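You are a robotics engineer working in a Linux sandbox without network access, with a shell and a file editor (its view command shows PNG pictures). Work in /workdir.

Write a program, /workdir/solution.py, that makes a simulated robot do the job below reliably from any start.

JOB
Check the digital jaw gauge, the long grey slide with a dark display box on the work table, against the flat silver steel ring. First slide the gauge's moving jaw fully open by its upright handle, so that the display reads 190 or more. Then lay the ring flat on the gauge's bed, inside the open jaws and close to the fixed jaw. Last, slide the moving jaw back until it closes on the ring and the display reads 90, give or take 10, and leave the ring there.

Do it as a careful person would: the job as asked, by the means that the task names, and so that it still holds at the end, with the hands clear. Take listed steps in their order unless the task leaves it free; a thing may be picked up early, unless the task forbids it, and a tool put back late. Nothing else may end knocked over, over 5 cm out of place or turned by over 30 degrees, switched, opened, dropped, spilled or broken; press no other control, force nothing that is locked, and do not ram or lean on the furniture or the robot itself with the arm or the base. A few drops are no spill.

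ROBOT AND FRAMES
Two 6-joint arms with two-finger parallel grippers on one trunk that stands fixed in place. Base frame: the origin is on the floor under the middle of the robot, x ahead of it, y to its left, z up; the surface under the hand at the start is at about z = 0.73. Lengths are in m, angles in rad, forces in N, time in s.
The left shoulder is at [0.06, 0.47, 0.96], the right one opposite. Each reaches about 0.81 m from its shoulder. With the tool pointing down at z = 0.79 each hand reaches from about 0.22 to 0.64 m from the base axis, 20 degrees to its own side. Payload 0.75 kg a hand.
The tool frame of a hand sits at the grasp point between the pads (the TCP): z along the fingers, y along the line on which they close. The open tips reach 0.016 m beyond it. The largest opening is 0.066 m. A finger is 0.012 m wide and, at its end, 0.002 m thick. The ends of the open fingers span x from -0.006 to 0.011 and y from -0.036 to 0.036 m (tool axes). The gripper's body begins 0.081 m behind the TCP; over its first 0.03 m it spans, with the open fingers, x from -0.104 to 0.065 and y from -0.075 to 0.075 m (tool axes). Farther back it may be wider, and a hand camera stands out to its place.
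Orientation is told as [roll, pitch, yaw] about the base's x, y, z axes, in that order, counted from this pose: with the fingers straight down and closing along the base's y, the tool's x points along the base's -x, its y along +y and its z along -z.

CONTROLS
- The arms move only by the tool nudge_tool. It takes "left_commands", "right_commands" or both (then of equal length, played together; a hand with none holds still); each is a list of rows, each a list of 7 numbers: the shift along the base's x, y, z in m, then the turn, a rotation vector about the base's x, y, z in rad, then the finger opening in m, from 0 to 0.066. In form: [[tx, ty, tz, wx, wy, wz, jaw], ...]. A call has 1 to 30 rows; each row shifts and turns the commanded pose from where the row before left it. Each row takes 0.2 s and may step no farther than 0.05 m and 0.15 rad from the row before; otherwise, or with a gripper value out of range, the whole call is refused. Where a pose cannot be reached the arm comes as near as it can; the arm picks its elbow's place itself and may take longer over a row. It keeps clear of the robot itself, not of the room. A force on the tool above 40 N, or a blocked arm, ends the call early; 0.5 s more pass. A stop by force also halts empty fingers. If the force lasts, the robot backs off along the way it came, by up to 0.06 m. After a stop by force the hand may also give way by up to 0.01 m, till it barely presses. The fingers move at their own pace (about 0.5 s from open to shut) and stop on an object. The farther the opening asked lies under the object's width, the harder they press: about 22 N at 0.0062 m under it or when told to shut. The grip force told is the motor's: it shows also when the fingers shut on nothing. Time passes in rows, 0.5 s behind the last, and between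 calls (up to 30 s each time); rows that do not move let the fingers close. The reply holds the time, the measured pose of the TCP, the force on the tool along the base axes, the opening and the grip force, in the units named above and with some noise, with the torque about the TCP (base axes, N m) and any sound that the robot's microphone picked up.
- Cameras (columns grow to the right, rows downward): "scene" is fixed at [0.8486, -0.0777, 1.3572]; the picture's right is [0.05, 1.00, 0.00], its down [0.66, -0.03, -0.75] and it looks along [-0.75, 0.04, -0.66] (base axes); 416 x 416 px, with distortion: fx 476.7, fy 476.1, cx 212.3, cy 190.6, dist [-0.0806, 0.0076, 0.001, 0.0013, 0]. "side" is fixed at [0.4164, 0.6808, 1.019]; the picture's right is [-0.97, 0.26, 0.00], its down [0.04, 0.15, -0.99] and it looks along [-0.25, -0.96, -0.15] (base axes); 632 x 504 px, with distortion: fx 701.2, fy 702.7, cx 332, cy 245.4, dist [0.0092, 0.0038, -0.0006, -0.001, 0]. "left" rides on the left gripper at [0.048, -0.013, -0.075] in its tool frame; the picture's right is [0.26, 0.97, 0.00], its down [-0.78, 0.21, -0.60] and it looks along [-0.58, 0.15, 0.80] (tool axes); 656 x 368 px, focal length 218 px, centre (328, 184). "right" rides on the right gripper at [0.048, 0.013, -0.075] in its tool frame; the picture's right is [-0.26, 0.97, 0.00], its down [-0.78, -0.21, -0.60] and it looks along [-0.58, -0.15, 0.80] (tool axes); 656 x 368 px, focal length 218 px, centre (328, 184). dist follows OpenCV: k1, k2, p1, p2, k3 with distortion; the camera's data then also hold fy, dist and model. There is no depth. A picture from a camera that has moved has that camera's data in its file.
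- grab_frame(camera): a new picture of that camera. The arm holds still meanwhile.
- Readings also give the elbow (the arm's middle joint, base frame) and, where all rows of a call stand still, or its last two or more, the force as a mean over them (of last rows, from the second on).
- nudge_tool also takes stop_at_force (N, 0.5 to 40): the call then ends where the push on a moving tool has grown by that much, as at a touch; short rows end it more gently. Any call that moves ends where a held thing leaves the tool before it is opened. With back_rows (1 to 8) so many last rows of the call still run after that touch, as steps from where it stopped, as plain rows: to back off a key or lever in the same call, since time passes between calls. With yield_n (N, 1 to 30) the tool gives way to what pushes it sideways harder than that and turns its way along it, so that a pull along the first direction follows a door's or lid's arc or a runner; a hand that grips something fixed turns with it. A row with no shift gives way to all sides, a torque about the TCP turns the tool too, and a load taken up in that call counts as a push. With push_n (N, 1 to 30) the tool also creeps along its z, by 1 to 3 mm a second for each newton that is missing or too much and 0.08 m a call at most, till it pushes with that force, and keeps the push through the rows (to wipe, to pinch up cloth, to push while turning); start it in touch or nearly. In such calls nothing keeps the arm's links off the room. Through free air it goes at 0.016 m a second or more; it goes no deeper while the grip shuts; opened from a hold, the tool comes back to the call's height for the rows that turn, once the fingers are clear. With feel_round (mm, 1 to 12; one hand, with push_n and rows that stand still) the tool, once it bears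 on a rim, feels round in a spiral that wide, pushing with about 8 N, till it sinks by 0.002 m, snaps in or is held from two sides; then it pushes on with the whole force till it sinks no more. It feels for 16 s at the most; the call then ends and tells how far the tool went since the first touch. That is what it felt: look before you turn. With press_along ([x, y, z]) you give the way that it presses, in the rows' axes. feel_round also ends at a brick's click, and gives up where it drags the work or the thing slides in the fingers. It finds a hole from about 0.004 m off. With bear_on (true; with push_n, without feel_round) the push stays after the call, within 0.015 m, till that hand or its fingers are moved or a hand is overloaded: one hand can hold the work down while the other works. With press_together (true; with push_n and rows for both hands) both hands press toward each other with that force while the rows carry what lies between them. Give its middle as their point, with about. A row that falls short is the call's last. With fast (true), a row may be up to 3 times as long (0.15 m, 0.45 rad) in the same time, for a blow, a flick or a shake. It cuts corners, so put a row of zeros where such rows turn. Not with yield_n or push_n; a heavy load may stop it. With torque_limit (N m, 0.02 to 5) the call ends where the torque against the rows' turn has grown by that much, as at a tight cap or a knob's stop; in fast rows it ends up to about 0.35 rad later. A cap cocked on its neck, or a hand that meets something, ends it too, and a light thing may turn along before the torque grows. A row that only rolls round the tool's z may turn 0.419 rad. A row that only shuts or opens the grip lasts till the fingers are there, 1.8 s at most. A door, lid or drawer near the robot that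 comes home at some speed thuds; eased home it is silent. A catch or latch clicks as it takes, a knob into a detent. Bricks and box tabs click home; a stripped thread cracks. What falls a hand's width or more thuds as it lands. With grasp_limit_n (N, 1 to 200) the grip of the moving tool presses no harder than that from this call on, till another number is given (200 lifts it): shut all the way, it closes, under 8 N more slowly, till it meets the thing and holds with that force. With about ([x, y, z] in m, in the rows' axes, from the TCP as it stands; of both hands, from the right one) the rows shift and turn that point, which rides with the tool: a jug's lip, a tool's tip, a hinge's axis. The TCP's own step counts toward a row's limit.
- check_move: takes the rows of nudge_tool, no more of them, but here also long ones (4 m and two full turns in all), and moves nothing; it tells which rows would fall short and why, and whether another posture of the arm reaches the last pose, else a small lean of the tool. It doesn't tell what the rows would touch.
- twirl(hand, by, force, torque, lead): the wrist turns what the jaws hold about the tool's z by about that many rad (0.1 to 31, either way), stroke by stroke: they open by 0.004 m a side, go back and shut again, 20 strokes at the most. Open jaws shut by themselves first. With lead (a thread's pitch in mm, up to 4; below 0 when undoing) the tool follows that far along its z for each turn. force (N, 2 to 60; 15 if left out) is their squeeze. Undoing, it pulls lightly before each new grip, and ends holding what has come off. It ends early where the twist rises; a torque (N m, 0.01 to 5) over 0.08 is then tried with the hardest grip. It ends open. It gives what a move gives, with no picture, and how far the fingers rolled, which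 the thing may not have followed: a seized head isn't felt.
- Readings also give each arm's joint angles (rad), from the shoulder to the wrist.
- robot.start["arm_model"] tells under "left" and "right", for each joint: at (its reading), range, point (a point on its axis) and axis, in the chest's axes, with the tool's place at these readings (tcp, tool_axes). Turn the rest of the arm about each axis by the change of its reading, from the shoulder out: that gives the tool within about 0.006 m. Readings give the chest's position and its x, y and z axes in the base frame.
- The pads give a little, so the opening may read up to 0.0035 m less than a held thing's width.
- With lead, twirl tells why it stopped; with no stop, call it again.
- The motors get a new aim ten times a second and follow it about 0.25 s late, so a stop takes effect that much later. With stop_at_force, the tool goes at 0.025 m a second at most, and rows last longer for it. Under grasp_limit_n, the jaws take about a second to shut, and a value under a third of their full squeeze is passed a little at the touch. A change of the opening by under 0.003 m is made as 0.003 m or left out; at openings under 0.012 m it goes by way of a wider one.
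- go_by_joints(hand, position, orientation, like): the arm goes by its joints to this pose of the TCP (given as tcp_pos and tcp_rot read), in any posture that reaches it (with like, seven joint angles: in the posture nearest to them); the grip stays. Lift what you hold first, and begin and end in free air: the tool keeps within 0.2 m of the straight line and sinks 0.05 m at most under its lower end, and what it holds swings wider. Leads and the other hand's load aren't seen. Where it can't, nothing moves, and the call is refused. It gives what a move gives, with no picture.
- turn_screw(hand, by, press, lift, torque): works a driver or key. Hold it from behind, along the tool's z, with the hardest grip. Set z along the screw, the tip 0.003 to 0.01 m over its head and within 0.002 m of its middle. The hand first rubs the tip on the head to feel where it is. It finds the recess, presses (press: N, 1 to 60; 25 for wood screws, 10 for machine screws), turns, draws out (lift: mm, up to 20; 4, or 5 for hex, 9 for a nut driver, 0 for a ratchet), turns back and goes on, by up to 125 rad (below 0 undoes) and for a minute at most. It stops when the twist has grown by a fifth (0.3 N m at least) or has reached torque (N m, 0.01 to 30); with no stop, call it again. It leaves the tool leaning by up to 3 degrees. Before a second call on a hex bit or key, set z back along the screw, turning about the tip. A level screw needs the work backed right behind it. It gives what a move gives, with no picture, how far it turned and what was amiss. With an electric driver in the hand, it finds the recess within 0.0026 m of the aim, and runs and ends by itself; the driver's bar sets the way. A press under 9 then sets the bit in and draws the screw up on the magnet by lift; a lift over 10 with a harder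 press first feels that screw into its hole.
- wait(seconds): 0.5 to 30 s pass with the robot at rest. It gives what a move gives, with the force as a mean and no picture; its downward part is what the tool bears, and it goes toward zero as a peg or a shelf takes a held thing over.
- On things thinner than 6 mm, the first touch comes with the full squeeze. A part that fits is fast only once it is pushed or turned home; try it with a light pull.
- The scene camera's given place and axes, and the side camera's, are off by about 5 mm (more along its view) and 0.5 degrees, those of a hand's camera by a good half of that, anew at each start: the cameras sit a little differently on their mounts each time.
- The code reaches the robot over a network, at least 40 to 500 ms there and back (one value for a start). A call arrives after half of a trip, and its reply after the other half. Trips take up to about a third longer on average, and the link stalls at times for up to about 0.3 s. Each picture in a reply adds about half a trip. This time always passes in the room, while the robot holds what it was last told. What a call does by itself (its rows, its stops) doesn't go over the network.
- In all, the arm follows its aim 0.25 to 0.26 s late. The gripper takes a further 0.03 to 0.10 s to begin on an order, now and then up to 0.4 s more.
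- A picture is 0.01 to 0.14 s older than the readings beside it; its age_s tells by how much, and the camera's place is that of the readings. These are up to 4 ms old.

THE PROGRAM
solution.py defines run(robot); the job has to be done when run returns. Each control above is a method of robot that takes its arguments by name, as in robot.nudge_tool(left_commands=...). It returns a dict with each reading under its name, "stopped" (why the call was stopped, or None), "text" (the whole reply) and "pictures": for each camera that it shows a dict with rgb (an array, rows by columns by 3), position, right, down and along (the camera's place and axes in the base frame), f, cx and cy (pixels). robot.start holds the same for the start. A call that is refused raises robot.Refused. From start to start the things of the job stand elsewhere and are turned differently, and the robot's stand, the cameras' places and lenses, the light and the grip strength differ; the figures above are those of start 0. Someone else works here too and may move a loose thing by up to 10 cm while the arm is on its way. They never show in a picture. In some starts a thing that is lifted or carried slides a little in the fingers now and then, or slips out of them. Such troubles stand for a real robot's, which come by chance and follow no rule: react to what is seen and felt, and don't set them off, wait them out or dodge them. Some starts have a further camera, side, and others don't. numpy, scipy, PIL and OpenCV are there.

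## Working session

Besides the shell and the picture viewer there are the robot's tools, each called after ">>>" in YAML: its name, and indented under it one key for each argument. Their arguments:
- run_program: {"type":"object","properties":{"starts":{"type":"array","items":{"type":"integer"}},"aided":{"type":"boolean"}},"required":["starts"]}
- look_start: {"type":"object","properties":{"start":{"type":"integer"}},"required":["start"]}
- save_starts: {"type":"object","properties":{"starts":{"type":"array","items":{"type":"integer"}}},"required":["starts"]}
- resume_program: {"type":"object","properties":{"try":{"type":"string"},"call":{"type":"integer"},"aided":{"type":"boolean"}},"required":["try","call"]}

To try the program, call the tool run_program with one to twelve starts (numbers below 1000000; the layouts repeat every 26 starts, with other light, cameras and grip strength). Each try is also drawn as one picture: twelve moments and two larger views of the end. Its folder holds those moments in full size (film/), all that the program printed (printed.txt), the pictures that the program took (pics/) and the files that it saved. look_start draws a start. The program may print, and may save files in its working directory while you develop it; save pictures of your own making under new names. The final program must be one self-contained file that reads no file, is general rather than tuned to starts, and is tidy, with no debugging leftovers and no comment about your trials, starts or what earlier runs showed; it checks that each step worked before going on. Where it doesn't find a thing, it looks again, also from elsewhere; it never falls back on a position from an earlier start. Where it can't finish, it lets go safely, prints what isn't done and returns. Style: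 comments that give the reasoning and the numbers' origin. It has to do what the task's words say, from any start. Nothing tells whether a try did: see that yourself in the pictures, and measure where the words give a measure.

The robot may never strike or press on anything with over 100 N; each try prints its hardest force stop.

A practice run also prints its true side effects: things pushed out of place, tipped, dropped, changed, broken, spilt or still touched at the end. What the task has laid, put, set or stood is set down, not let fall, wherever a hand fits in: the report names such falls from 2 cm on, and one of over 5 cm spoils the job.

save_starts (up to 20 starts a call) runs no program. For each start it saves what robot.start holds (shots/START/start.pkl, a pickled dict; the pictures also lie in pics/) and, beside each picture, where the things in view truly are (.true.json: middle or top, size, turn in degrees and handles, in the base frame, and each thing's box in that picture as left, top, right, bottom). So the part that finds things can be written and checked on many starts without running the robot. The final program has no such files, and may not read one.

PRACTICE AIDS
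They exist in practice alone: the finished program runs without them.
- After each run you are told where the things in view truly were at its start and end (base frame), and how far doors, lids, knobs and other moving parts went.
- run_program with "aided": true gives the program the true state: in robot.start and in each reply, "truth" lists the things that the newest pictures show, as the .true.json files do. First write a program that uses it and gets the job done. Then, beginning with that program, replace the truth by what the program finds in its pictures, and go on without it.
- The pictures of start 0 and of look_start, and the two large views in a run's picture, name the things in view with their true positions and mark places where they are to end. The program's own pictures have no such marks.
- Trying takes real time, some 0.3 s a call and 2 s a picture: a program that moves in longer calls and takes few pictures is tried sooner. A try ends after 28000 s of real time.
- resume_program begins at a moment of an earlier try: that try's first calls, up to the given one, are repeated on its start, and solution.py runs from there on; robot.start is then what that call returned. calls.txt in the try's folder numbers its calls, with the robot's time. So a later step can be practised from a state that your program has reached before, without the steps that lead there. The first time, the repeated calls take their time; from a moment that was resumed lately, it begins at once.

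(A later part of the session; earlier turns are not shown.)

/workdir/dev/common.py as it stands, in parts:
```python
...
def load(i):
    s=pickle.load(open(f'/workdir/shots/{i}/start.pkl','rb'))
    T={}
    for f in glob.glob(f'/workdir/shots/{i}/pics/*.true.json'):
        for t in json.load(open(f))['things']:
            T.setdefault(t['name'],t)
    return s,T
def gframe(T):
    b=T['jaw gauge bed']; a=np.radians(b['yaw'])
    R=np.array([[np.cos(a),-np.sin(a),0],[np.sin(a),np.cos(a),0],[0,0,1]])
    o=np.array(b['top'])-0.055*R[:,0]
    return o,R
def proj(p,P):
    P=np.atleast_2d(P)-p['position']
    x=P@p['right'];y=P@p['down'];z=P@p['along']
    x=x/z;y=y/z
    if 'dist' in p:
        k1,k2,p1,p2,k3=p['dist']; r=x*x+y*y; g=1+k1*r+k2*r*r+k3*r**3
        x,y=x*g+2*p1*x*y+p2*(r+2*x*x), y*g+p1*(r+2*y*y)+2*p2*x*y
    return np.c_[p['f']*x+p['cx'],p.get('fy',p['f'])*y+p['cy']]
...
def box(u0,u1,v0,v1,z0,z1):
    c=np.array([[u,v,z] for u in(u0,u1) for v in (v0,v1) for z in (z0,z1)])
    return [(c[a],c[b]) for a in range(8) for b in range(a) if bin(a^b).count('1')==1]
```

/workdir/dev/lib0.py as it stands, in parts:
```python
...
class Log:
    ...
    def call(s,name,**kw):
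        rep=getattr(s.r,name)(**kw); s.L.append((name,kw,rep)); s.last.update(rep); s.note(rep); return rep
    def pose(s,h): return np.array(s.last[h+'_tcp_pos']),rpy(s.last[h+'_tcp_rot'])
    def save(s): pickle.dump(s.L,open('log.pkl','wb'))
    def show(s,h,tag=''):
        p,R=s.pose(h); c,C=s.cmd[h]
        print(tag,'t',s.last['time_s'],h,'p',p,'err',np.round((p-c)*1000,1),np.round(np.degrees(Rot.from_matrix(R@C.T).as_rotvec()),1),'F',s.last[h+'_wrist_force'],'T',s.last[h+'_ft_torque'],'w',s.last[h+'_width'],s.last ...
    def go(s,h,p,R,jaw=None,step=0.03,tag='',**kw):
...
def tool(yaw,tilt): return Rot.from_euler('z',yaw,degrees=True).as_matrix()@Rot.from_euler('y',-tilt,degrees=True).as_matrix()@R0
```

```bash
cd /workdir; ls runs/003_start0 runs/003_start0/pics runs/003_start0/film; cut -c1-330 runs/003_start0/printed.txt | head -90; cat runs/003_start0/calls.txt | cut -c1-150 | head -20
```

```text
runs/003_start0:
calls.txt
film
film.png
log.pkl
pics
printed.txt
solution.py

runs/003_start0/film:
00_0s.png
01_6s.png
02_11s.png
03_13s.png
04_14s.png
05_16s.png
06_18s.png
07_19s.png
08_21s.png
09_22s.png
10_25s.png
11_25s.png

runs/003_start0/pics:
000_left.json
000_left.png
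000_right.json
000_right.png
000_scene.json
000_scene.png
000_side.json
000_side.png
003_right.json
003_right.png
006_right.json
006_right.png
008_right.json
008_right.png
012_right.json
012_right.png
015_right.json
015_right.png
017_scene.json
017_scene.png
019_scene.json
019_scene.png
021_scene.json
021_scene.png
023_scene.json
023_scene.png
025_scene.json
025_scene.png
027_scene.json
027_scene.png
029_scene.json
029_scene.png
030_right.json
030_right.png
033_right.json
033_right.png
035_right.json
035_right.png
036_scene.json
036_scene.png
<class 'list'> ['sliding gauge jaw', 'ring gauge', 'jaw gauge bed', 'aluminium blank', 'nylon blank', 'blank tray', 'aluminium blank', 'steel v-block', 'digital kitchen scale', 'brass slug', 'stepped pin', 'aluminium blank', 'digital kitchen scale tare button', 'steel slug', 'stepped pin', 'chip brush']
 t 2.4 left p [0.2551 0.3493 1.0558] err [ 5.1 -0.7  5.8] [-0.3 -0.   0.1] F [9.5, -7.1, 4.2] T [-0.09, -0.31, 0.08] w 0.066 0.1 None []
time_s: 2.4
left_tcp_pos: [0.2551, 0.3493, 1.0558]
left_tcp_rot: [-0.005, 0.0, 0.002]
left_wrist_force: [9.5, -7.1, 4.2]
left_ft_torque: [-0.09, -0.31, 0.08]
left_width: 0.066
left_finger_force: 0.1
left_joint angles: [0.55, -0.429, 0.0, 2.007, 0.005, 1.564, 0.55]
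left_elbow: [-0.0, 0.5072, 1.258]
right_tcp_pos: [0.414, -0.2187, 0.9769]
right_tcp_rot: [-0.007, 0.007, 0.001]
right_wrist_force: [0.8, 1.5, 0.5]
right_ft_torque: [-0.21, 0.15, 0.02]
right_width: 0.066
right_finger_force: 0.1
right_joint angles: [0.618, 0.284, 0.0, 1.471, 0.0, 1.398, 0.614]
right_elbow: [0.1751, -0.388, 1.231]
left joints allow a turn about the tool's z of: [3.491, -2.443]
chest position: [0.0001, 0.0, 0.9599]
chest axes: [[1.0, 0.0, 0.0], [0.0, 1.0, 0.0], [0.0, 0.0, 1.0]]
dict_keys(['stopped', 'text', 'time_s', 'left_tcp_pos', 'left_tcp_rot', 'left_wrist_force', 'left_ft_torque', 'left_width', 'left_finger_force', 'left_joint angles', 'left_elbow', 'right_tcp_pos', 'right_tcp_rot', 'right_wrist_force', 'right_ft_torque', 'right_width', 'right_finger_force', 'right_joint angles', 'right_elbow', "l
 t 4.4 right p [ 0.4239 -0.1047  1.0063] err [  1.9   1.4 -11.7] [-0.9  1.4  0. ] F [11.7, 13.4, 1.4] T [-0.19, 0.19, -0.12] w 0.066 0.0 None []
 t 5.9 right p [ 0.3972 -0.1184  0.9174] err [ 1.2 -0.2  8.5] [ 0.8 -0.4 -0.1] F [0.9, 1.7, 6.7] T [-0.24, 0.12, -0.23] w 0.066 0.2 None []
taken dict_keys(['stopped', 'text', 'taken', 'truth', 'pictures'])
 t 7.1 right p [ 0.4177 -0.1083  0.8713] err [-4.3 -2.2  3.3] [0.2 0.1 0.3] F [-8.5, -9.3, 3.3] T [-0.29, 0.16, -0.22] w 0.066 0.1 None []
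 t 8.0 right p [ 0.4186 -0.107   0.8712] err [-3.4 -0.9  3.2] [0.2 0.  0.2] F [-8.0, -9.7, 4.7] T [-0.28, 0.13, -0.22] w 0.066 0.2 None []
right hand would fall short: row 3 (row 3: joint 2 at its end (1 is at the shoulder); short by 0.049 m and 0.0 rad; no clear posture reaches the last pose from here)
 t 9.5 right p [ 0.443  -0.098   0.8293] err [-5.  -4.   2.3] [0.2 0.1 0.3] F [-8.7, -8.6, 5.6] T [-0.32, 0.13, -0.28] w 0.066 0.0 None []
 t 11.4 right p [ 0.4434 -0.0966  0.8295] err [-4.6 -2.6  2.5] [0.4 0.2 0.4] F [-10.0, -10.6, 3.3] T [0.43, -0.08, 0.28] w 0.0274 21.7 None []
 t 12.7 right p [ 0.4391 -0.0773  0.8294] err [-4.3 -2.8  2.4] [0.3 0.4 0.3] F [-13.3, -15.5, 4.8] T [0.4, -0.11, 0.29] w 0.0274 21.7 None []
{'name': 'sliding gauge jaw', 'centre': [0.445, -0.083, 0.782], 'handles': [[0.444, -0.079, 0.827]], 'moves': 'slides', 'axis': [0.23, -0.97, 0.0], 'now': 0.1748, 'shut_open': [0.0, 0.2]}
 t 14.2 right p [ 0.4324 -0.0474  0.8295] err [-4.1 -2.1  2.5] [0.3 0.4 0.3] F [-14.2, -15.8, 5.6] T [0.23, -0.13, 0.13] w 0.0274 22.2 None []
{'name': 'sliding gauge jaw', 'centre': [0.438, -0.053, 0.782], 'handles': [[0.437, -0.049, 0.827]], 'moves': 'slides', 'axis': [0.23, -0.97, 0.0], 'now': 0.144, 'shut_open': [0.0, 0.2]}
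 t 16.0 right p [4.209e-01 5.000e-04 8.299e-01] err [-4.  -2.8  2.9] [0.3 0.3 0.1] F [-12.3, -17.4, 5.8] T [0.21, -0.15, 0.1] w 0.0274 21.4 None []
{'name': 'sliding gauge jaw', 'centre': [0.427, -0.005, 0.782], 'handles': [[0.426, -0.001, 0.827]], 'moves': 'slides', 'axis': [0.23, -0.97, 0.0], 'now': 0.0941, 'shut_open': [0.0, 0.2]}
 t 17.7 right p [0.4093 0.0503 0.8301] err [-4.1 -1.7  3.1] [ 0.4  0.3 -0. ] F [-13.2, -21.5, 5.5] T [0.18, -0.14, -0.02] w 0.0274 21.6 None []
{'name': 'sliding gauge jaw', 'centre': [0.415, 0.045, 0.782], 'handles': [[0.414, 0.049, 0.827]], 'moves': 'slides', 'axis': [0.23, -0.97, 0.0], 'now': 0.0425, 'shut_open': [0.0, 0.2]}
 t 19.3 right p [0.4024 0.0818 0.8301] err [-4.1  0.7  3.1] [0.7 0.3 0.3] F [-13.6, -22.5, 6.6] T [0.24, -0.13, 0.04] w 0.0274 21.8 None []
{'name': 'sliding gauge jaw', 'centre': [0.407, 0.077, 0.782], 'handles': [[0.406, 0.081, 0.827]], 'moves': 'slides', 'axis': [0.23, -0.97, 0.0], 'now': 0.0097, 'shut_open': [0.0, 0.2]}
 t 20.5 right p [0.4003 0.091  0.8298] err [-3.9  0.1  2.8] [0.6 0.3 0.2] F [-14.1, -25.1, 5.0] T [0.52, -0.12, 0.24] w 0.0274 22.0 None []
{'name': 'sliding gauge jaw', 'centre': [0.405, 0.087, 0.782], 'handles': [[0.404, 0.091, 0.827]], 'moves': 'slides', 'axis': [0.23, -0.97, 0.0], 'now': -0.0, 'shut_open': [0.0, 0.2]}
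 t 21.6 right p [0.4007 0.0917 0.8295] err [-1.2 -8.9  2.5] [-0.6  0.3 -0.7] F [6.2, 17.0, 6.1] T [-0.43, 0.23, -0.3] w 0.0274 22.1 stopped in row 1 (right hand): the force on the tool passed its limit at 40 N (the readings are from after the stop); the commanded pose is now the measured one []
{'name': 'sliding gauge jaw', 'centre': [0.405, 0.087, 0.782], 'handles': [[0.404, 0.091, 0.827]], 'moves': 'slides', 'axis': [0.23, -0.97, 0.0], 'now': -0.0, 'shut_open': [0.0, 0.2]}
 t 22.7 right p [0.4022 0.0846 0.8293] err [-2.  -6.3  2.3] [-0.   0.3 -0. ] F [10.5, 24.7, 0.1] T [-0.23, 0.19, -0.22] w 0.0274 21.2 None []
 t 23.7 right p [0.4024 0.0828 0.8275] err [-1.8 -8.1  0.5] [-0.2  0.6 -0.1] F [4.5, 13.6, -1.7] T [-0.1, -0.06, -0.02] w 0.066 0.1 None []
 t 25.1 right p [0.3614 0.0633 0.8838] err [-1.2 -8.2 -8.7] [-0.9  0.8 -0.2] F [10.3, 20.3, -4.5] T [0.34, 0.05, 0.14] w 0.066 0.1 None []
{'name': 'sliding gauge jaw', 'centre': [0.407, 0.08, 0.782], 'handles': [[0.406, 0.084, 0.827]], 'moves': 'slides', 'axis': [0.23, -0.97, 0.0], 'now': 0.0074, 'shut_open': [0.0, 0.2]}
1 2.4 s nudge_tool
2 4.4 s nudge_tool
3 4.5 s grab_frame
4 5.9 s nudge_tool
5 6.0 s grab_frame
6 7.1 s nudge_tool
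7 7.2 s grab_frame
8 8.0 s nudge_tool
9 8.1 s check_move
10 9.5 s nudge_tool
11 9.6 s grab_frame
12 11.4 s nudge_tool
13 11.4 s grab_frame
14 12.7 s nudge_tool
15 12.8 s grab_frame
16 14.2 s nudge_tool
17 14.3 s grab_frame
18 16.0 s nudge_tool
19 16.1 s grab_frame
20 17.7 s nudge_tool
```

View /workdir/runs/003_start0/film.png

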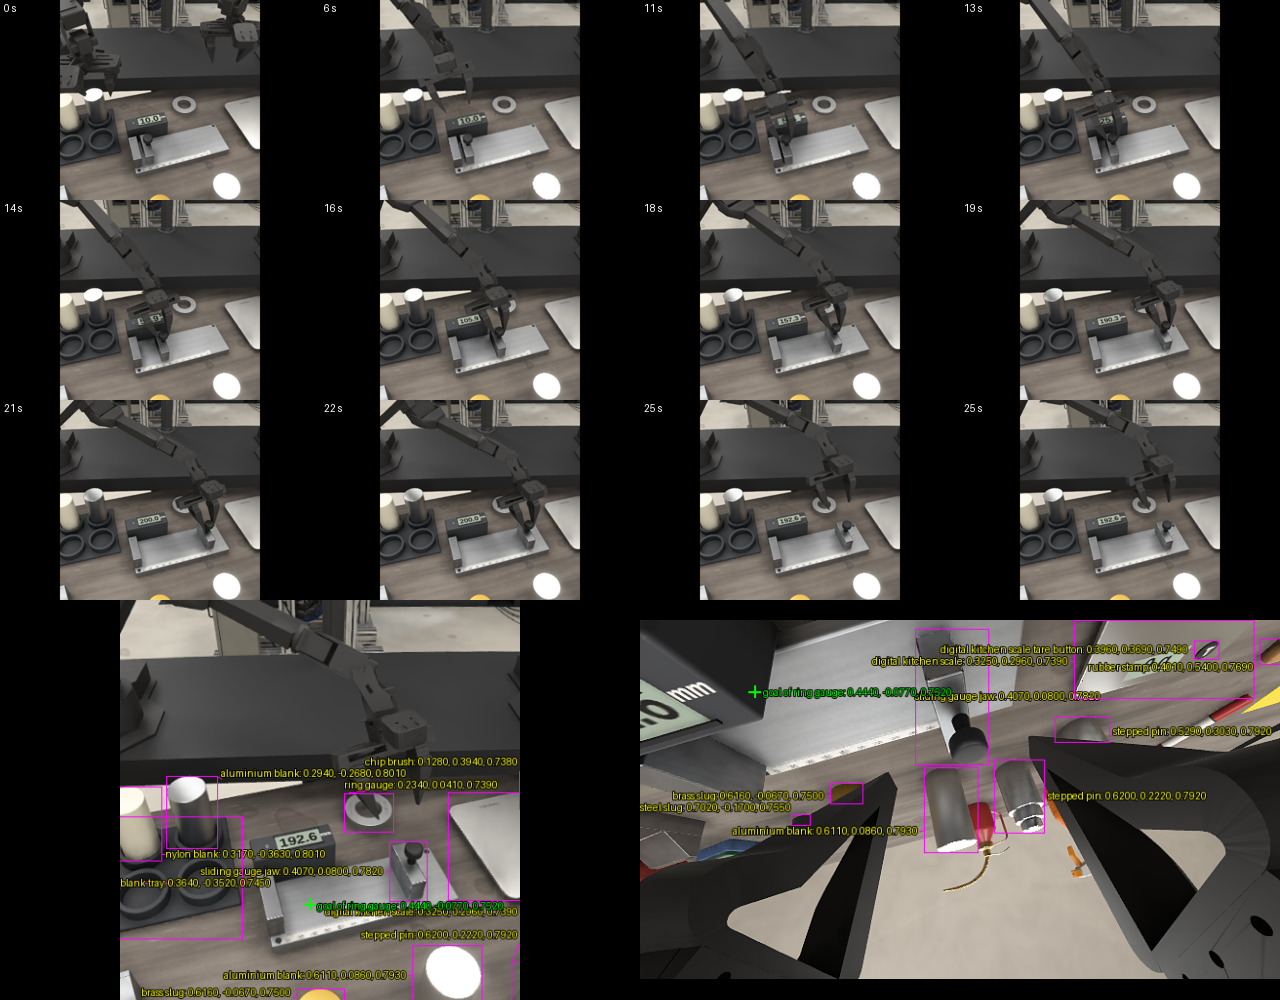

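```bash
cd /workdir; cat > dev/sheet.py <<'E'
import sys,cv2,numpy as np,glob
# usage: sheet.py out cols scale files...
out,cols,sc=sys.argv[1],int(sys.argv[2]),float(sys.argv[3]); fs=sys.argv[4:]
ims=[cv2.resize(cv2.imread(f),None,fx=sc,fy=sc,interpolation=cv2.INTER_CUBIC if sc>1 else cv2.INTER_AREA) for f in fs]
H=max(i.shape[0] for i in ims);W=max(i.shape[1] for i in ims)
S=np.zeros((H*((len(ims)+cols-1)//cols),W*cols,3),np.uint8)
for k,(i,f) in enumerate(zip(ims,fs)):
    y,x=k//cols*H,k%cols*W; S[y:y+i.shape[0],x:x+i.shape[1]]=i; cv2.putText(S,f.split('/')[-1],(x+4,y+i.shape[0]-6),0,0.5,(0,255,255),1)
cv2.imwrite(out,S)
E
python3 dev/sheet.py dev/a.png 2 1 runs/003_start0/pics/0{03,06,08,12,15,30,33,35}_right.png
```

```text
(no output)
```

View /workdir/dev/a.png

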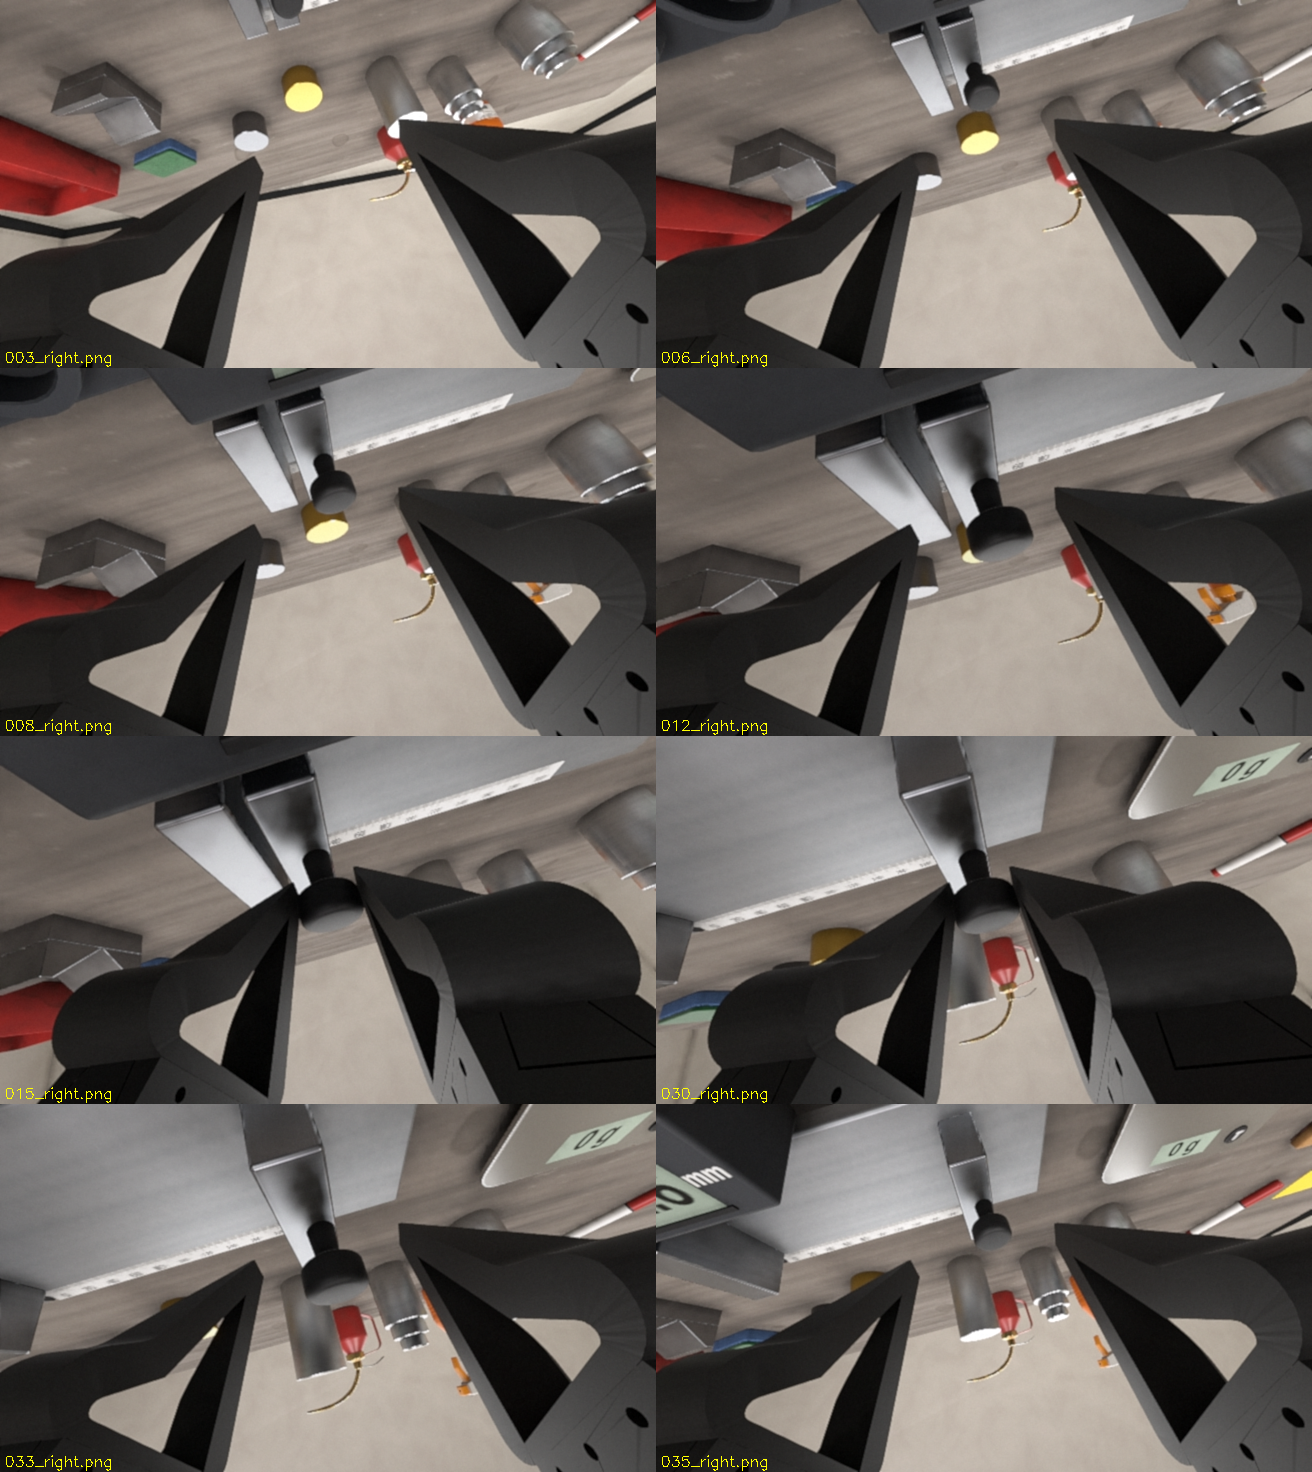

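```bash
cd /workdir; cat > dev/t2.py <<'E'
import sys; sys.path.insert(0,'/workdir/dev')
from common import *
xs=np.arange(0.14,0.24,0.002); zs=np.arange(0.74,0.88,0.002); ys=np.linspace(-0.35,0.35,60)
S=np.zeros((len(zs),len(xs)))
for i in range(26):
    s,T=load(i)
    for cam in('scene','side'):
        p=s['pictures'][cam]; g=np.log(cv2.GaussianBlur(p['rgb'].mean(2).astype(np.float32),(0,0),1.2)+10)
        m=np.minimum(np.hypot(cv2.Sobel(g,cv2.CV_32F,1,0),cv2.Sobel(g,cv2.CV_32F,0,1))/8,0.06)
        X,Z,Y=np.meshgrid(xs,zs,ys); q=proj(p,np.c_[X.ravel(),Y.ravel(),Z.ravel()]).astype(np.float32).reshape(-1,len(ys),2)
        S+=cv2.remap(m,q[...,0],q[...,1],cv2.INTER_LINEAR).mean(1).reshape(S.shape)
from scipy.ndimage import maximum_filter
for a,b in zip(*np.where((S==maximum_filter(S,9))&(S>np.percentile(S,85)))): print(xs[b],zs[a],S[a,b])
L=pickle.load(open('runs/003_start0/log.pkl','rb'))
s,T=load(0);o,R=gframe(T)
ims=[]
for n,kw,rep in L:
    for t in rep.get('truth',[]):
        if t['name']=='sliding gauge jaw': gap=0.2-t['now']
    if 'right' in rep.get('pictures',{}):
        p=rep['pictures']['right']; im=p['rgb'].copy()
        E=box(-.025,.275,-.055,.055,-.022,0)+box(-.024,0,-.04,.04,0,.05)+box(gap,gap+.024,-.04,.04,0,.05)+box(-.025,.105,.06,.105,-.022,.06)
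        for a,b in E:
            P=(a+np.linspace(0,1,40)[:,None]*(b-a))@R.T+o; ok=(P-p['position'])@p['along']>0.02
            for q in proj(p,P[ok]) if ok.any() else []: cv2.circle(im,tuple(np.clip(q,-9999,9999).round().astype(int)),0,(255,0,0),-1)
        ims.append(im)
cv2.imwrite('dev/a.png',np.vstack([np.hstack([ims[0],ims[2]]),np.hstack([ims[4],ims[6]])])[...,::-1])
E
python3 dev/t2.py
```

```text
0.18600000000000005 0.74 1.342481411062181
0.20400000000000007 0.758 1.2800873452797532
0.17800000000000005 0.772 1.8447263287380338
0.2320000000000001 0.798 1.3491746447980404
0.17600000000000005 0.8340000000000001 1.9504717614036053
```

View /workdir/dev/a.png

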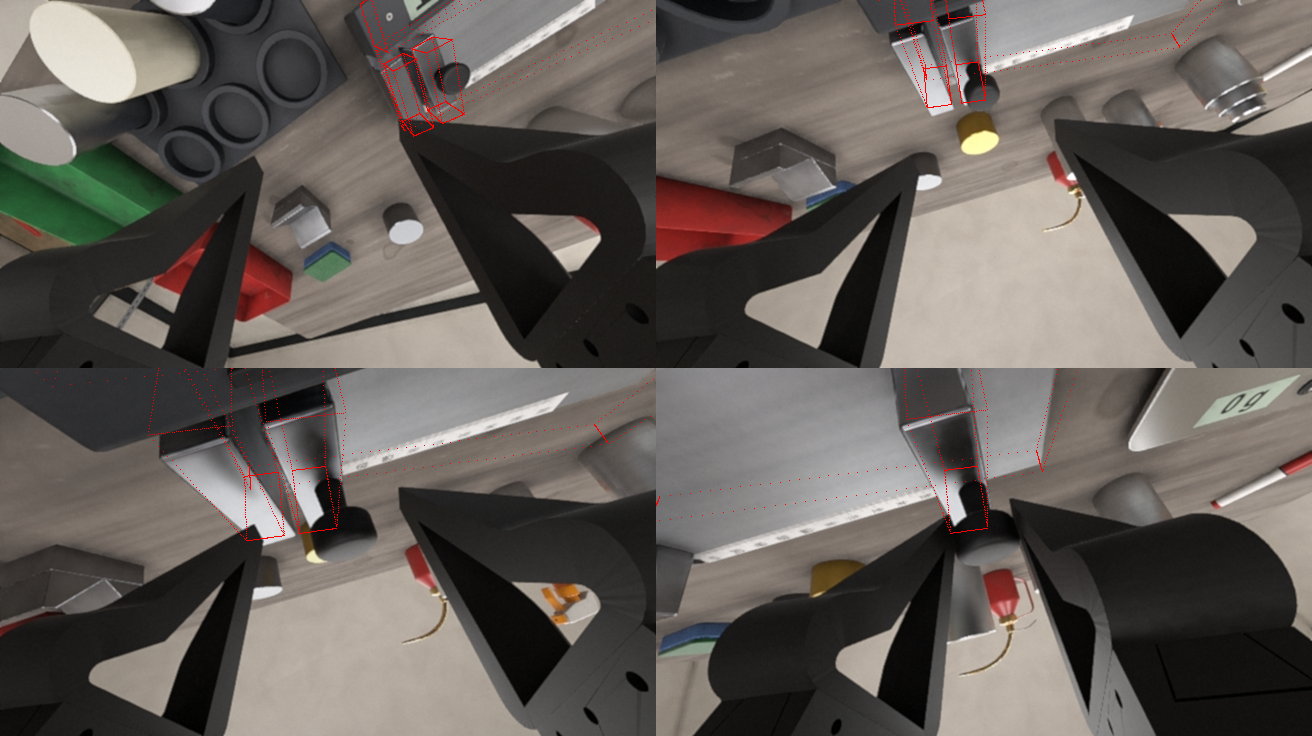

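```bash
cd /workdir; cat dev/lib0.py > solution.py; cat >> solution.py <<'E'
def run(robot):
    L=Log(robot)
    try: work(L)
    finally: L.save()
def ring(L,h):
    L.call('grab_frame',camera=h); L.call('grab_frame',camera='side')
    t=L.truth['ring gauge']; print('   ring',t['centre'],t['tilt'],t['foot_top_z'],t['yaw'])
def settle(L,h,p,R,n=2):
    for _ in range(n):
        c,C=L.cmd[h]; m,M=L.pose(h)
        L.go(h,c+(p-m),R@M.T@C)
def work(L):
    r=np.array(L.truth['ring gauge']['centre'])
    L.go('left',[0.25,0.35,1.05],tool(0,0))
    h='right'
    for p,R in (([0.33,-0.1,1.0],tool(13,0)),([0.38,-0.1,0.92],tool(13,0)),([0.40,-0.03,0.90],tool(13,5)),([0.44,-0.12,0.88],tool(13,0)),([0.42,-0.2,0.92],tool(70,0)),([0.45,-0.14,0.88],tool(90,-5)),([0.40,-0.12,0.95],tool(13,-15))):
        L.go(h,p,R); L.call('grab_frame',camera=h)
    R=tool(13,0)
    g=r-0.035*R[:,1]; g[2]=0.749
    L.go(h,g+[0,0,0.15],R,jaw=0.045); ring(L,h)
    L.go(h,g+[0,0,0.06],R); settle(L,h,g+[0,0,0.06],R);ring(L,h)
    L.go(h,L.cmd[h][0]+[0,0,-0.06],L.cmd[h][1],step=0.01); settle(L,h,g,R,1);ring(L,h)
    L.go(h,*L.cmd[h],jaw=0.0); ring(L,h)
    for k in range(6):
        L.go(h,L.cmd[h][0]+[0,0,0.012],L.cmd[h][1],step=0.004); ring(L,h)
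    L.call('wait',seconds=5); L.show(h); ring(L,h)
    L.go(h,L.cmd[h][0]+[0,0.05,0.0],L.cmd[h][1],step=0.01); ring(L,h)
    L.go(h,L.cmd[h][0]+[0,-0.05,0.0],L.cmd[h][1],step=0.01); ring(L,h)
    for k in range(7):
        L.go(h,L.cmd[h][0]+[0,0,-0.012],L.cmd[h][1],step=0.004); ring(L,h)
    L.go(h,*L.cmd[h],jaw=0.04); ring(L,h)
    L.go(h,L.cmd[h][0]+[0,0,0.08],L.cmd[h][1],step=0.01); ring(L,h)
E
```

```text
(no output)
```

>>> run_program:
  starts: [12]
  aided: true

```text
start 12: the program ran to its end; ended at 58 s after 84 calls; force stops 0; side effects: none; picture: runs/004_start12/film.png
truly, at the start (base frame, m): sliding gauge jaw middle [0.499, -0.098, 0.782], slid to 0.19 (shut 0.0, open 0.2); ring gauge middle [0.311, -0.013, 0.739], turned -180.0 degrees; jaw gauge bed top [0.491, -0.067, 0.752], turned 103.0 degrees; aluminium blank middle [0.344, -0.268, 0.801], turned 90.0 degrees; digital kitchen scale middle [0.375, 0.296, 0.739], turned 103.0 degrees; stepped pin middle [0.579, 0.303, 0.792], turned 90.0 degrees; digital kitchen scale tare button middle [0.446, 0.369, 0.749], slid to -0.0 (shut 0.0, open 0.002); nylon blank middle [0.367, -0.363, 0.801], turned 90.0 degrees; aluminium blank middle [0.661, 0.086, 0.793], turned 90.0 degrees; stepped pin middle [0.67, 0.221, 0.792], turned 90.0 degrees; blank tray middle [0.414, -0.352, 0.745], turned 103.0 degrees; aluminium blank middle [0.389, -0.459, 0.801], turned 90.0 degrees; chip brush middle [0.178, 0.393, 0.738], turned -177.0 degrees; brass slug middle [0.666, -0.067, 0.75], turned 90.0 degrees
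truly, at the end (base frame, m): sliding gauge jaw middle [0.499, -0.098, 0.782], slid to 0.19 (shut 0.0, open 0.2); ring gauge middle [0.303, -0.006, 0.739], turned -169.0 degrees; jaw gauge bed top [0.491, -0.067, 0.752], turned 103.0 degrees; aluminium blank middle [0.344, -0.268, 0.801], turned 90.0 degrees; nylon blank middle [0.367, -0.363, 0.801], turned 90.0 degrees; blank tray middle [0.414, -0.352, 0.745], turned 103.0 degrees; chip brush middle [0.178, 0.393, 0.738], turned -177.0 degrees; digital kitchen scale middle [0.375, 0.296, 0.739], turned 103.0 degrees; brass slug middle [0.666, -0.067, 0.75], turned 90.0 degrees; digital kitchen scale tare button middle [0.446, 0.369, 0.749], slid to -0.0 (shut 0.0, open 0.002); aluminium blank middle [0.661, 0.086, 0.793], turned 90.0 degrees; rubber stamp middle [0.452, 0.54, 0.769], turned 103.0 degrees; aluminium blank middle [0.389, -0.459, 0.801], turned 90.0 degrees; stepped pin middle [0.579, 0.303, 0.792], turned 90.0 degrees; stepped pin middle [0.67, 0.221, 0.792], turned 90.0 degrees
truly, parts that move: sliding gauge jaw slides from 0 (shut) to 200 (open) mm: 190 at the start, 190 to 190 on the way, 190 at the end; digital kitchen scale tare button slides from 0 (shut) to 2 (open) mm: -0 at the start, -0 to -0 on the way, -0 at the end
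.1, 2.0, -15.3] T [0.1, -0.26, 0.0] w 0.0205 33.0 None []
   ring [0.296, -0.018, 0.775] 2 [0.764, 0.786] -169.0
 t 38.8 right p [ 0.3123 -0.0561  0.7877] err [ -7.  -11.7 -28.4] [-2.8  1.5  0.1] F [3.3, 5.1, -14.9] T [0.02, -0.18, 0.04] w 0.0205 33.3 None []
   ring [0.297, -0.016, 0.778] 2 [0.768, 0.789] -169.0
 t 40.6 right p [ 0.3169 -0.0023  0.8074] err [-2.4 -7.9 -8.7] [-0.8  0.3 -0. ] F [-11.9, -21.8, -3.8] T [0.09, -0.21, 0.04] w 0.0205 33.1 None []
   ring [0.301, 0.038, 0.799] 1 [0.789, 0.809] -169.0
 t 42.3 right p [ 0.3122 -0.0537  0.7886] err [ -7.1  -9.3 -27.5] [-2.8  1.6 -0. ] F [11.9, 20.2, -13.9] T [-0.53, 0.15, -0.05] w 0.0205 32.9 None []
   ring [0.296, -0.014, 0.78] 2 [0.769, 0.79] -169.0
 t 43.9 right p [ 0.3139 -0.0521  0.7873] err [ -5.4  -7.7 -16.8] [-1.8  1.   0. ] F [6.8, 11.9, -8.6] T [-0.52, 0.14, -0.01] w 0.0205 33.0 None []
   ring [0.298, -0.012, 0.778] 1 [0.769, 0.788] -169.0
 t 45.5 right p [ 0.3152 -0.0501  0.7851] err [-4.1 -5.7 -7. ] [-0.9  0.4  0. ] F [3.0, 6.7, -2.7] T [-0.54, 0.18, -0.02] w 0.0205 32.8 None []
   ring [0.3, -0.01, 0.777] 1 [0.767, 0.786] -169.0
 t 47.1 right p [ 0.3156 -0.049   0.7777] err [-3.7 -4.6 -2.4] [-0.4  0.1  0. ] F [1.8, 3.0, 0.9] T [-0.54, 0.16, -0.01] w 0.0205 33.0 None []
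   ring [0.3, -0.009, 0.77] 1 [0.759, 0.78] -169.0
 t 48.6 right p [ 0.3156 -0.0504  0.7628] err [-3.7 -6.  -5.3] [-0.7  0.3  0.1] F [-4.9, -6.5, -0.7] T [-0.56, 0.14, 0.01] w 0.0205 33.0 None []
   ring [0.3, -0.01, 0.754] 1 [0.745, 0.764] -169.0
 t 50.2 right p [ 0.3164 -0.0495  0.7533] err [-2.9 -5.1 -2.8] [-0.4  0.1  0.1] F [-0.1, -0.3, 0.5] T [-0.55, 0.16, 0.0] w 0.0205 33.5 None []
   ring [0.301, -0.01, 0.745] 1 [0.735, 0.755] -169.0
 t 51.8 right p [ 0.3169 -0.0486  0.7475] err [-2.4 -4.2  3.4] [-0.1 -0.1  0.1] F [-3.7, -5.6, 9.7] T [-0.68, 0.3, -0.02] w 0.0205 32.8 None []
   ring [0.301, -0.009, 0.739] 0 [0.73, 0.749] -169.0
 t 53.4 right p [ 0.318  -0.0465  0.7473] err [-1.3 -2.1 15.2] [ 0.3 -0.3  0.1] F [-9.9, -18.1, 24.8] T [-1.0, 0.53, -0.02] w 0.0205 32.6 None []
   ring [0.303, -0.006, 0.739] 1 [0.73, 0.749] -169.0
 t 55.4 right p [ 0.3174 -0.045   0.7477] err [-1.9 -0.6 15.6] [ 0.7 -0.5  0.1] F [1.0, 4.0, 0.5] T [-0.12, 0.09, -0.02] w 0.0403 0.0 None []
   ring [0.303, -0.006, 0.739] 0 [0.73, 0.748] -169.0
 t 57.8 right p [ 0.3136 -0.0531  0.7907] err [ -5.7  -8.7 -21.4] [-1.6  0.9  0.2] F [-0.2, -0.3, -8.0] T [0.29, -0.19, 0.0] w 0.0405 0.1 None []
   ring [0.303, -0.006, 0.739] 0 [0.73, 0.748] -169.0
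```

```bash
cd /workdir; cut -c1-230 runs/004_start12/printed.txt | head -42; ls runs/004_start12/pics/*right.png | wc -l;  python3 dev/sheet.py dev/a.png 2 1 $(ls runs/004_start12/pics/*_right.png | sed -n '2,11p'); python3 dev/sheet.py dev/b.png 2 1 $(ls runs/004_start12/pics/*_right.png | sed -n '12p;18p') $(ls runs/004_start12/pics/*_side.png | sed -n '5p;11p')
```

```text
 t 2.5 left p [0.2546 0.3466 1.0543] err [ 4.6 -3.4  4.3] [-0.4  0.   0. ] F [9.8, -7.7, 4.5] T [-0.23, -0.31, 0.03] w 0.066 0.1 None []
 t 3.6 right p [ 0.3302 -0.1048  1.0021] err [ 0.2 -4.8  2.1] [ 0.1  0.1 -0.4] F [-9.3, -12.9, -5.0] T [0.08, -0.1, -0.04] w 0.066 0.0 None []
 t 5.1 right p [ 0.3791 -0.1012  0.9234] err [-0.9 -1.2  3.4] [ 0.3 -0.   0. ] F [-1.1, -0.6, 4.0] T [-0.31, 0.19, -0.03] w 0.066 0.0 None []
 t 6.4 right p [ 0.3996 -0.0341  0.8989] err [-0.4 -4.1 -1.1] [ 0.1  0.4 -0.1] F [-13.0, -18.2, -2.4] T [0.3, -0.14, 0.02] w 0.066 0.1 None []
 t 7.9 right p [ 0.4361 -0.1226  0.8595] err [ -3.9  -2.6 -20.5] [-1.2  1.5 -0.1] F [17.2, 15.0, -2.6] T [-0.27, 0.19, -0.01] w 0.066 0.0 None []
 t 10.3 right p [ 0.4185 -0.199   0.908 ] err [ -1.5   1.  -12. ] [-0.2  2.2 -0.5] F [13.0, 10.3, -2.6] T [0.25, -0.19, -0.05] w 0.066 0.1 None []
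 t 11.6 right p [ 0.4478 -0.1428  0.8805] err [-2.2 -2.8  0.5] [ 0.4  1.6 -0.8] F [-13.8, -13.3, -1.9] T [0.28, -0.19, -0.04] w 0.066 0.0 None []
 t 14.7 right p [ 0.3996 -0.1228  0.9348] err [ -0.4  -2.8 -15.2] [-0.8  1.1 -0.1] F [-0.4, -1.0, -4.9] T [0.19, -0.35, -0.04] w 0.066 0.1 None []
 t 16.4 right p [ 0.3186 -0.0506  0.8827] err [ -0.3  -3.5 -16.3] [-1.3  1.1  0.2] F [11.4, 18.0, -2.6] T [-0.19, 0.17, 0.01] w 0.0451 0.0 None []
   ring [0.311, -0.013, 0.739] 0 [0.73, 0.748] -180.0
 t 18.0 right p [ 0.32   -0.0467  0.8136] err [1.1 0.4 4.6] [ 0.7 -0.1  0. ] F [2.1, 2.6, 5.9] T [-0.25, 0.27, -0.06] w 0.0451 0.1 None []
 t 18.7 right p [ 0.32   -0.0481  0.8085] err [ 2.3 -0.6  4.1] [ 0.7 -0.4 -0.1] F [2.4, 2.3, 6.0] T [-0.3, 0.28, 0.0] w 0.0451 0.0 None []
 t 19.6 right p [ 0.3175 -0.0477  0.8076] err [ 0.9 -1.2  2.7] [ 0.6 -0.5 -0.2] F [1.9, 1.4, 4.6] T [-0.19, 0.16, 0.05] w 0.0451 0.0 None []
   ring [0.311, -0.013, 0.739] 0 [0.73, 0.748] -180.0
 t 21.6 right p [ 0.3162 -0.0492  0.7498] err [-0.4 -2.7  4.9] [ 0.6 -0.5 -0.2] F [0.7, -0.2, 5.2] T [-0.32, 0.2, 0.07] w 0.0451 0.0 None []
 t 22.3 right p [ 0.3162 -0.0483  0.7475] err [-3.1 -3.9  3.4] [ 0.3 -0.  -0.3] F [-10.4, -15.7, 8.6] T [0.12, -0.21, -0.02] w 0.0453 1.5 None []
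   ring [0.311, -0.013, 0.739] 0 [0.73, 0.748] -180.0
 t 23.5 right p [ 0.3185 -0.0502  0.7474] err [-0.8 -5.8  3.3] [-0.  -0.1 -0.1] F [-8.8, -14.8, 8.9] T [-0.16, -0.07, -0.03] w 0.0205 32.8 None []
   ring [0.303, -0.01, 0.739] 0 [0.73, 0.749] -169.0
 t 25.1 right p [ 0.3167 -0.052   0.7474] err [-2.6 -7.6 -8.7] [-0.7  0.3 -0. ] F [-4.2, -7.7, -3.6] T [0.2, -0.3, 0.03] w 0.0205 33.3 None []
   ring [0.301, -0.012, 0.739] 0 [0.73, 0.748] -169.0
 t 26.7 right p [ 0.3137 -0.0547  0.7478] err [ -5.6 -10.3 -20.3] [-1.7  0.8 -0.2] F [4.3, 6.1, -11.0] T [0.35, -0.34, 0.05] w 0.0205 33.1 None []
   ring [0.298, -0.015, 0.739] 0 [0.73, 0.749] -169.0
 t 28.3 right p [ 0.311 -0.059  0.75 ] err [ -8.3 -14.6 -30.1] [-2.9  1.7 -0.1] F [3.7, 4.4, -17.0] T [0.08, -0.22, -0.02] w 0.0205 33.2 None []
   ring [0.296, -0.019, 0.741] 2 [0.73, 0.752] -169.0
 t 29.8 right p [ 0.3112 -0.0586  0.7616] err [ -8.1 -14.2 -30.5] [-3.   1.7 -0. ] F [-0.1, 0.5, -15.7] T [0.1, -0.19, 0.0] w 0.0205 32.8 None []
   ring [0.296, -0.019, 0.752] 2 [0.741, 0.763] -169.0
 t 31.4 right p [ 0.3113 -0.0585  0.7735] err [ -8.  -14.1 -30.6] [-3.   1.7 -0. ] F [0.1, 1.9, -17.2] T [0.1, -0.17, -0.04] w 0.0205 32.6 None []
   ring [0.296, -0.019, 0.764] 2 [0.753, 0.775] -169.0
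 t 33.0 right p [ 0.3118 -0.0576  0.7846] err [ -7.5 -13.2 -31.5] [-3.   1.7 -0. ] F [2.1, 2.0, -15.3] T [0.1, -0.26, 0.0] w 0.0205 33.0 None []
   ring [0.296, -0.018, 0.775] 2 [0.764, 0.786] -169.0
 t 38.8 right p [ 0.3123 -0.0561  0.7877] err [ -7.  -11.7 -28.4] [-2.8  1.5  0.1] F [3.3, 5.1, -14.9] T [0.02, -0.18, 0.04] w 0.0205 33.3 None []
   ring [0.297, -0.016, 0.778] 2 [0.768, 0.789] -169.0
 t 40.6 right p [ 0.3169 -0.0023  0.8074] err [-2.4 -7.9 -8.7] [-0.8  0.3 -0. ] F [-11.9, -21.8, -3.8] T [0.09, -0.21, 0.04] w 0.0205 33.1 None []
   ring [0.301, 0.038, 0.799] 1 [0.789, 0.809] -169.0
 t 42.3 right p [ 0.3122 -0.0537  0.7886] err [ -7.1  -9.3 -27.5] [-2.8  1.6 -0. ] F [11.9, 20.2, -13.9] T [-0.53, 0.15, -0.05] w 0.0205 32.9 None []
   ring [0.296, -0.014, 0.78] 2 [0.769, 0.79] -169.0
 t 43.9 right p [ 0.3139 -0.0521  0.7873] err [ -5.4  -7.7 -16.8] [-1.8  1.   0. ] F [6.8, 11.9, -8.6] T [-0.52, 0.14, -0.01] w 0.0205 33.0 None []
   ring [0.298, -0.012, 0.778] 1 [0.769, 0.788] -169.0
 t 45.5 right p [ 0.3152 -0.0501  0.7851] err [-4.1 -5.7 -7. ] [-0.9  0.4  0. ] F [3.0, 6.7, -2.7] T [-0.54, 0.18, -0.02] w 0.0205 32.8 None []
   ring [0.3, -0.01, 0.777] 1 [0.767, 0.786] -169.0
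 t 47.1 right p [ 0.3156 -0.049   0.7777] err [-3.7 -4.6 -2.4] [-0.4  0.1  0. ] F [1.8, 3.0, 0.9] T [-0.54, 0.16, -0.01] w 0.0205 33.0 None []
30
```

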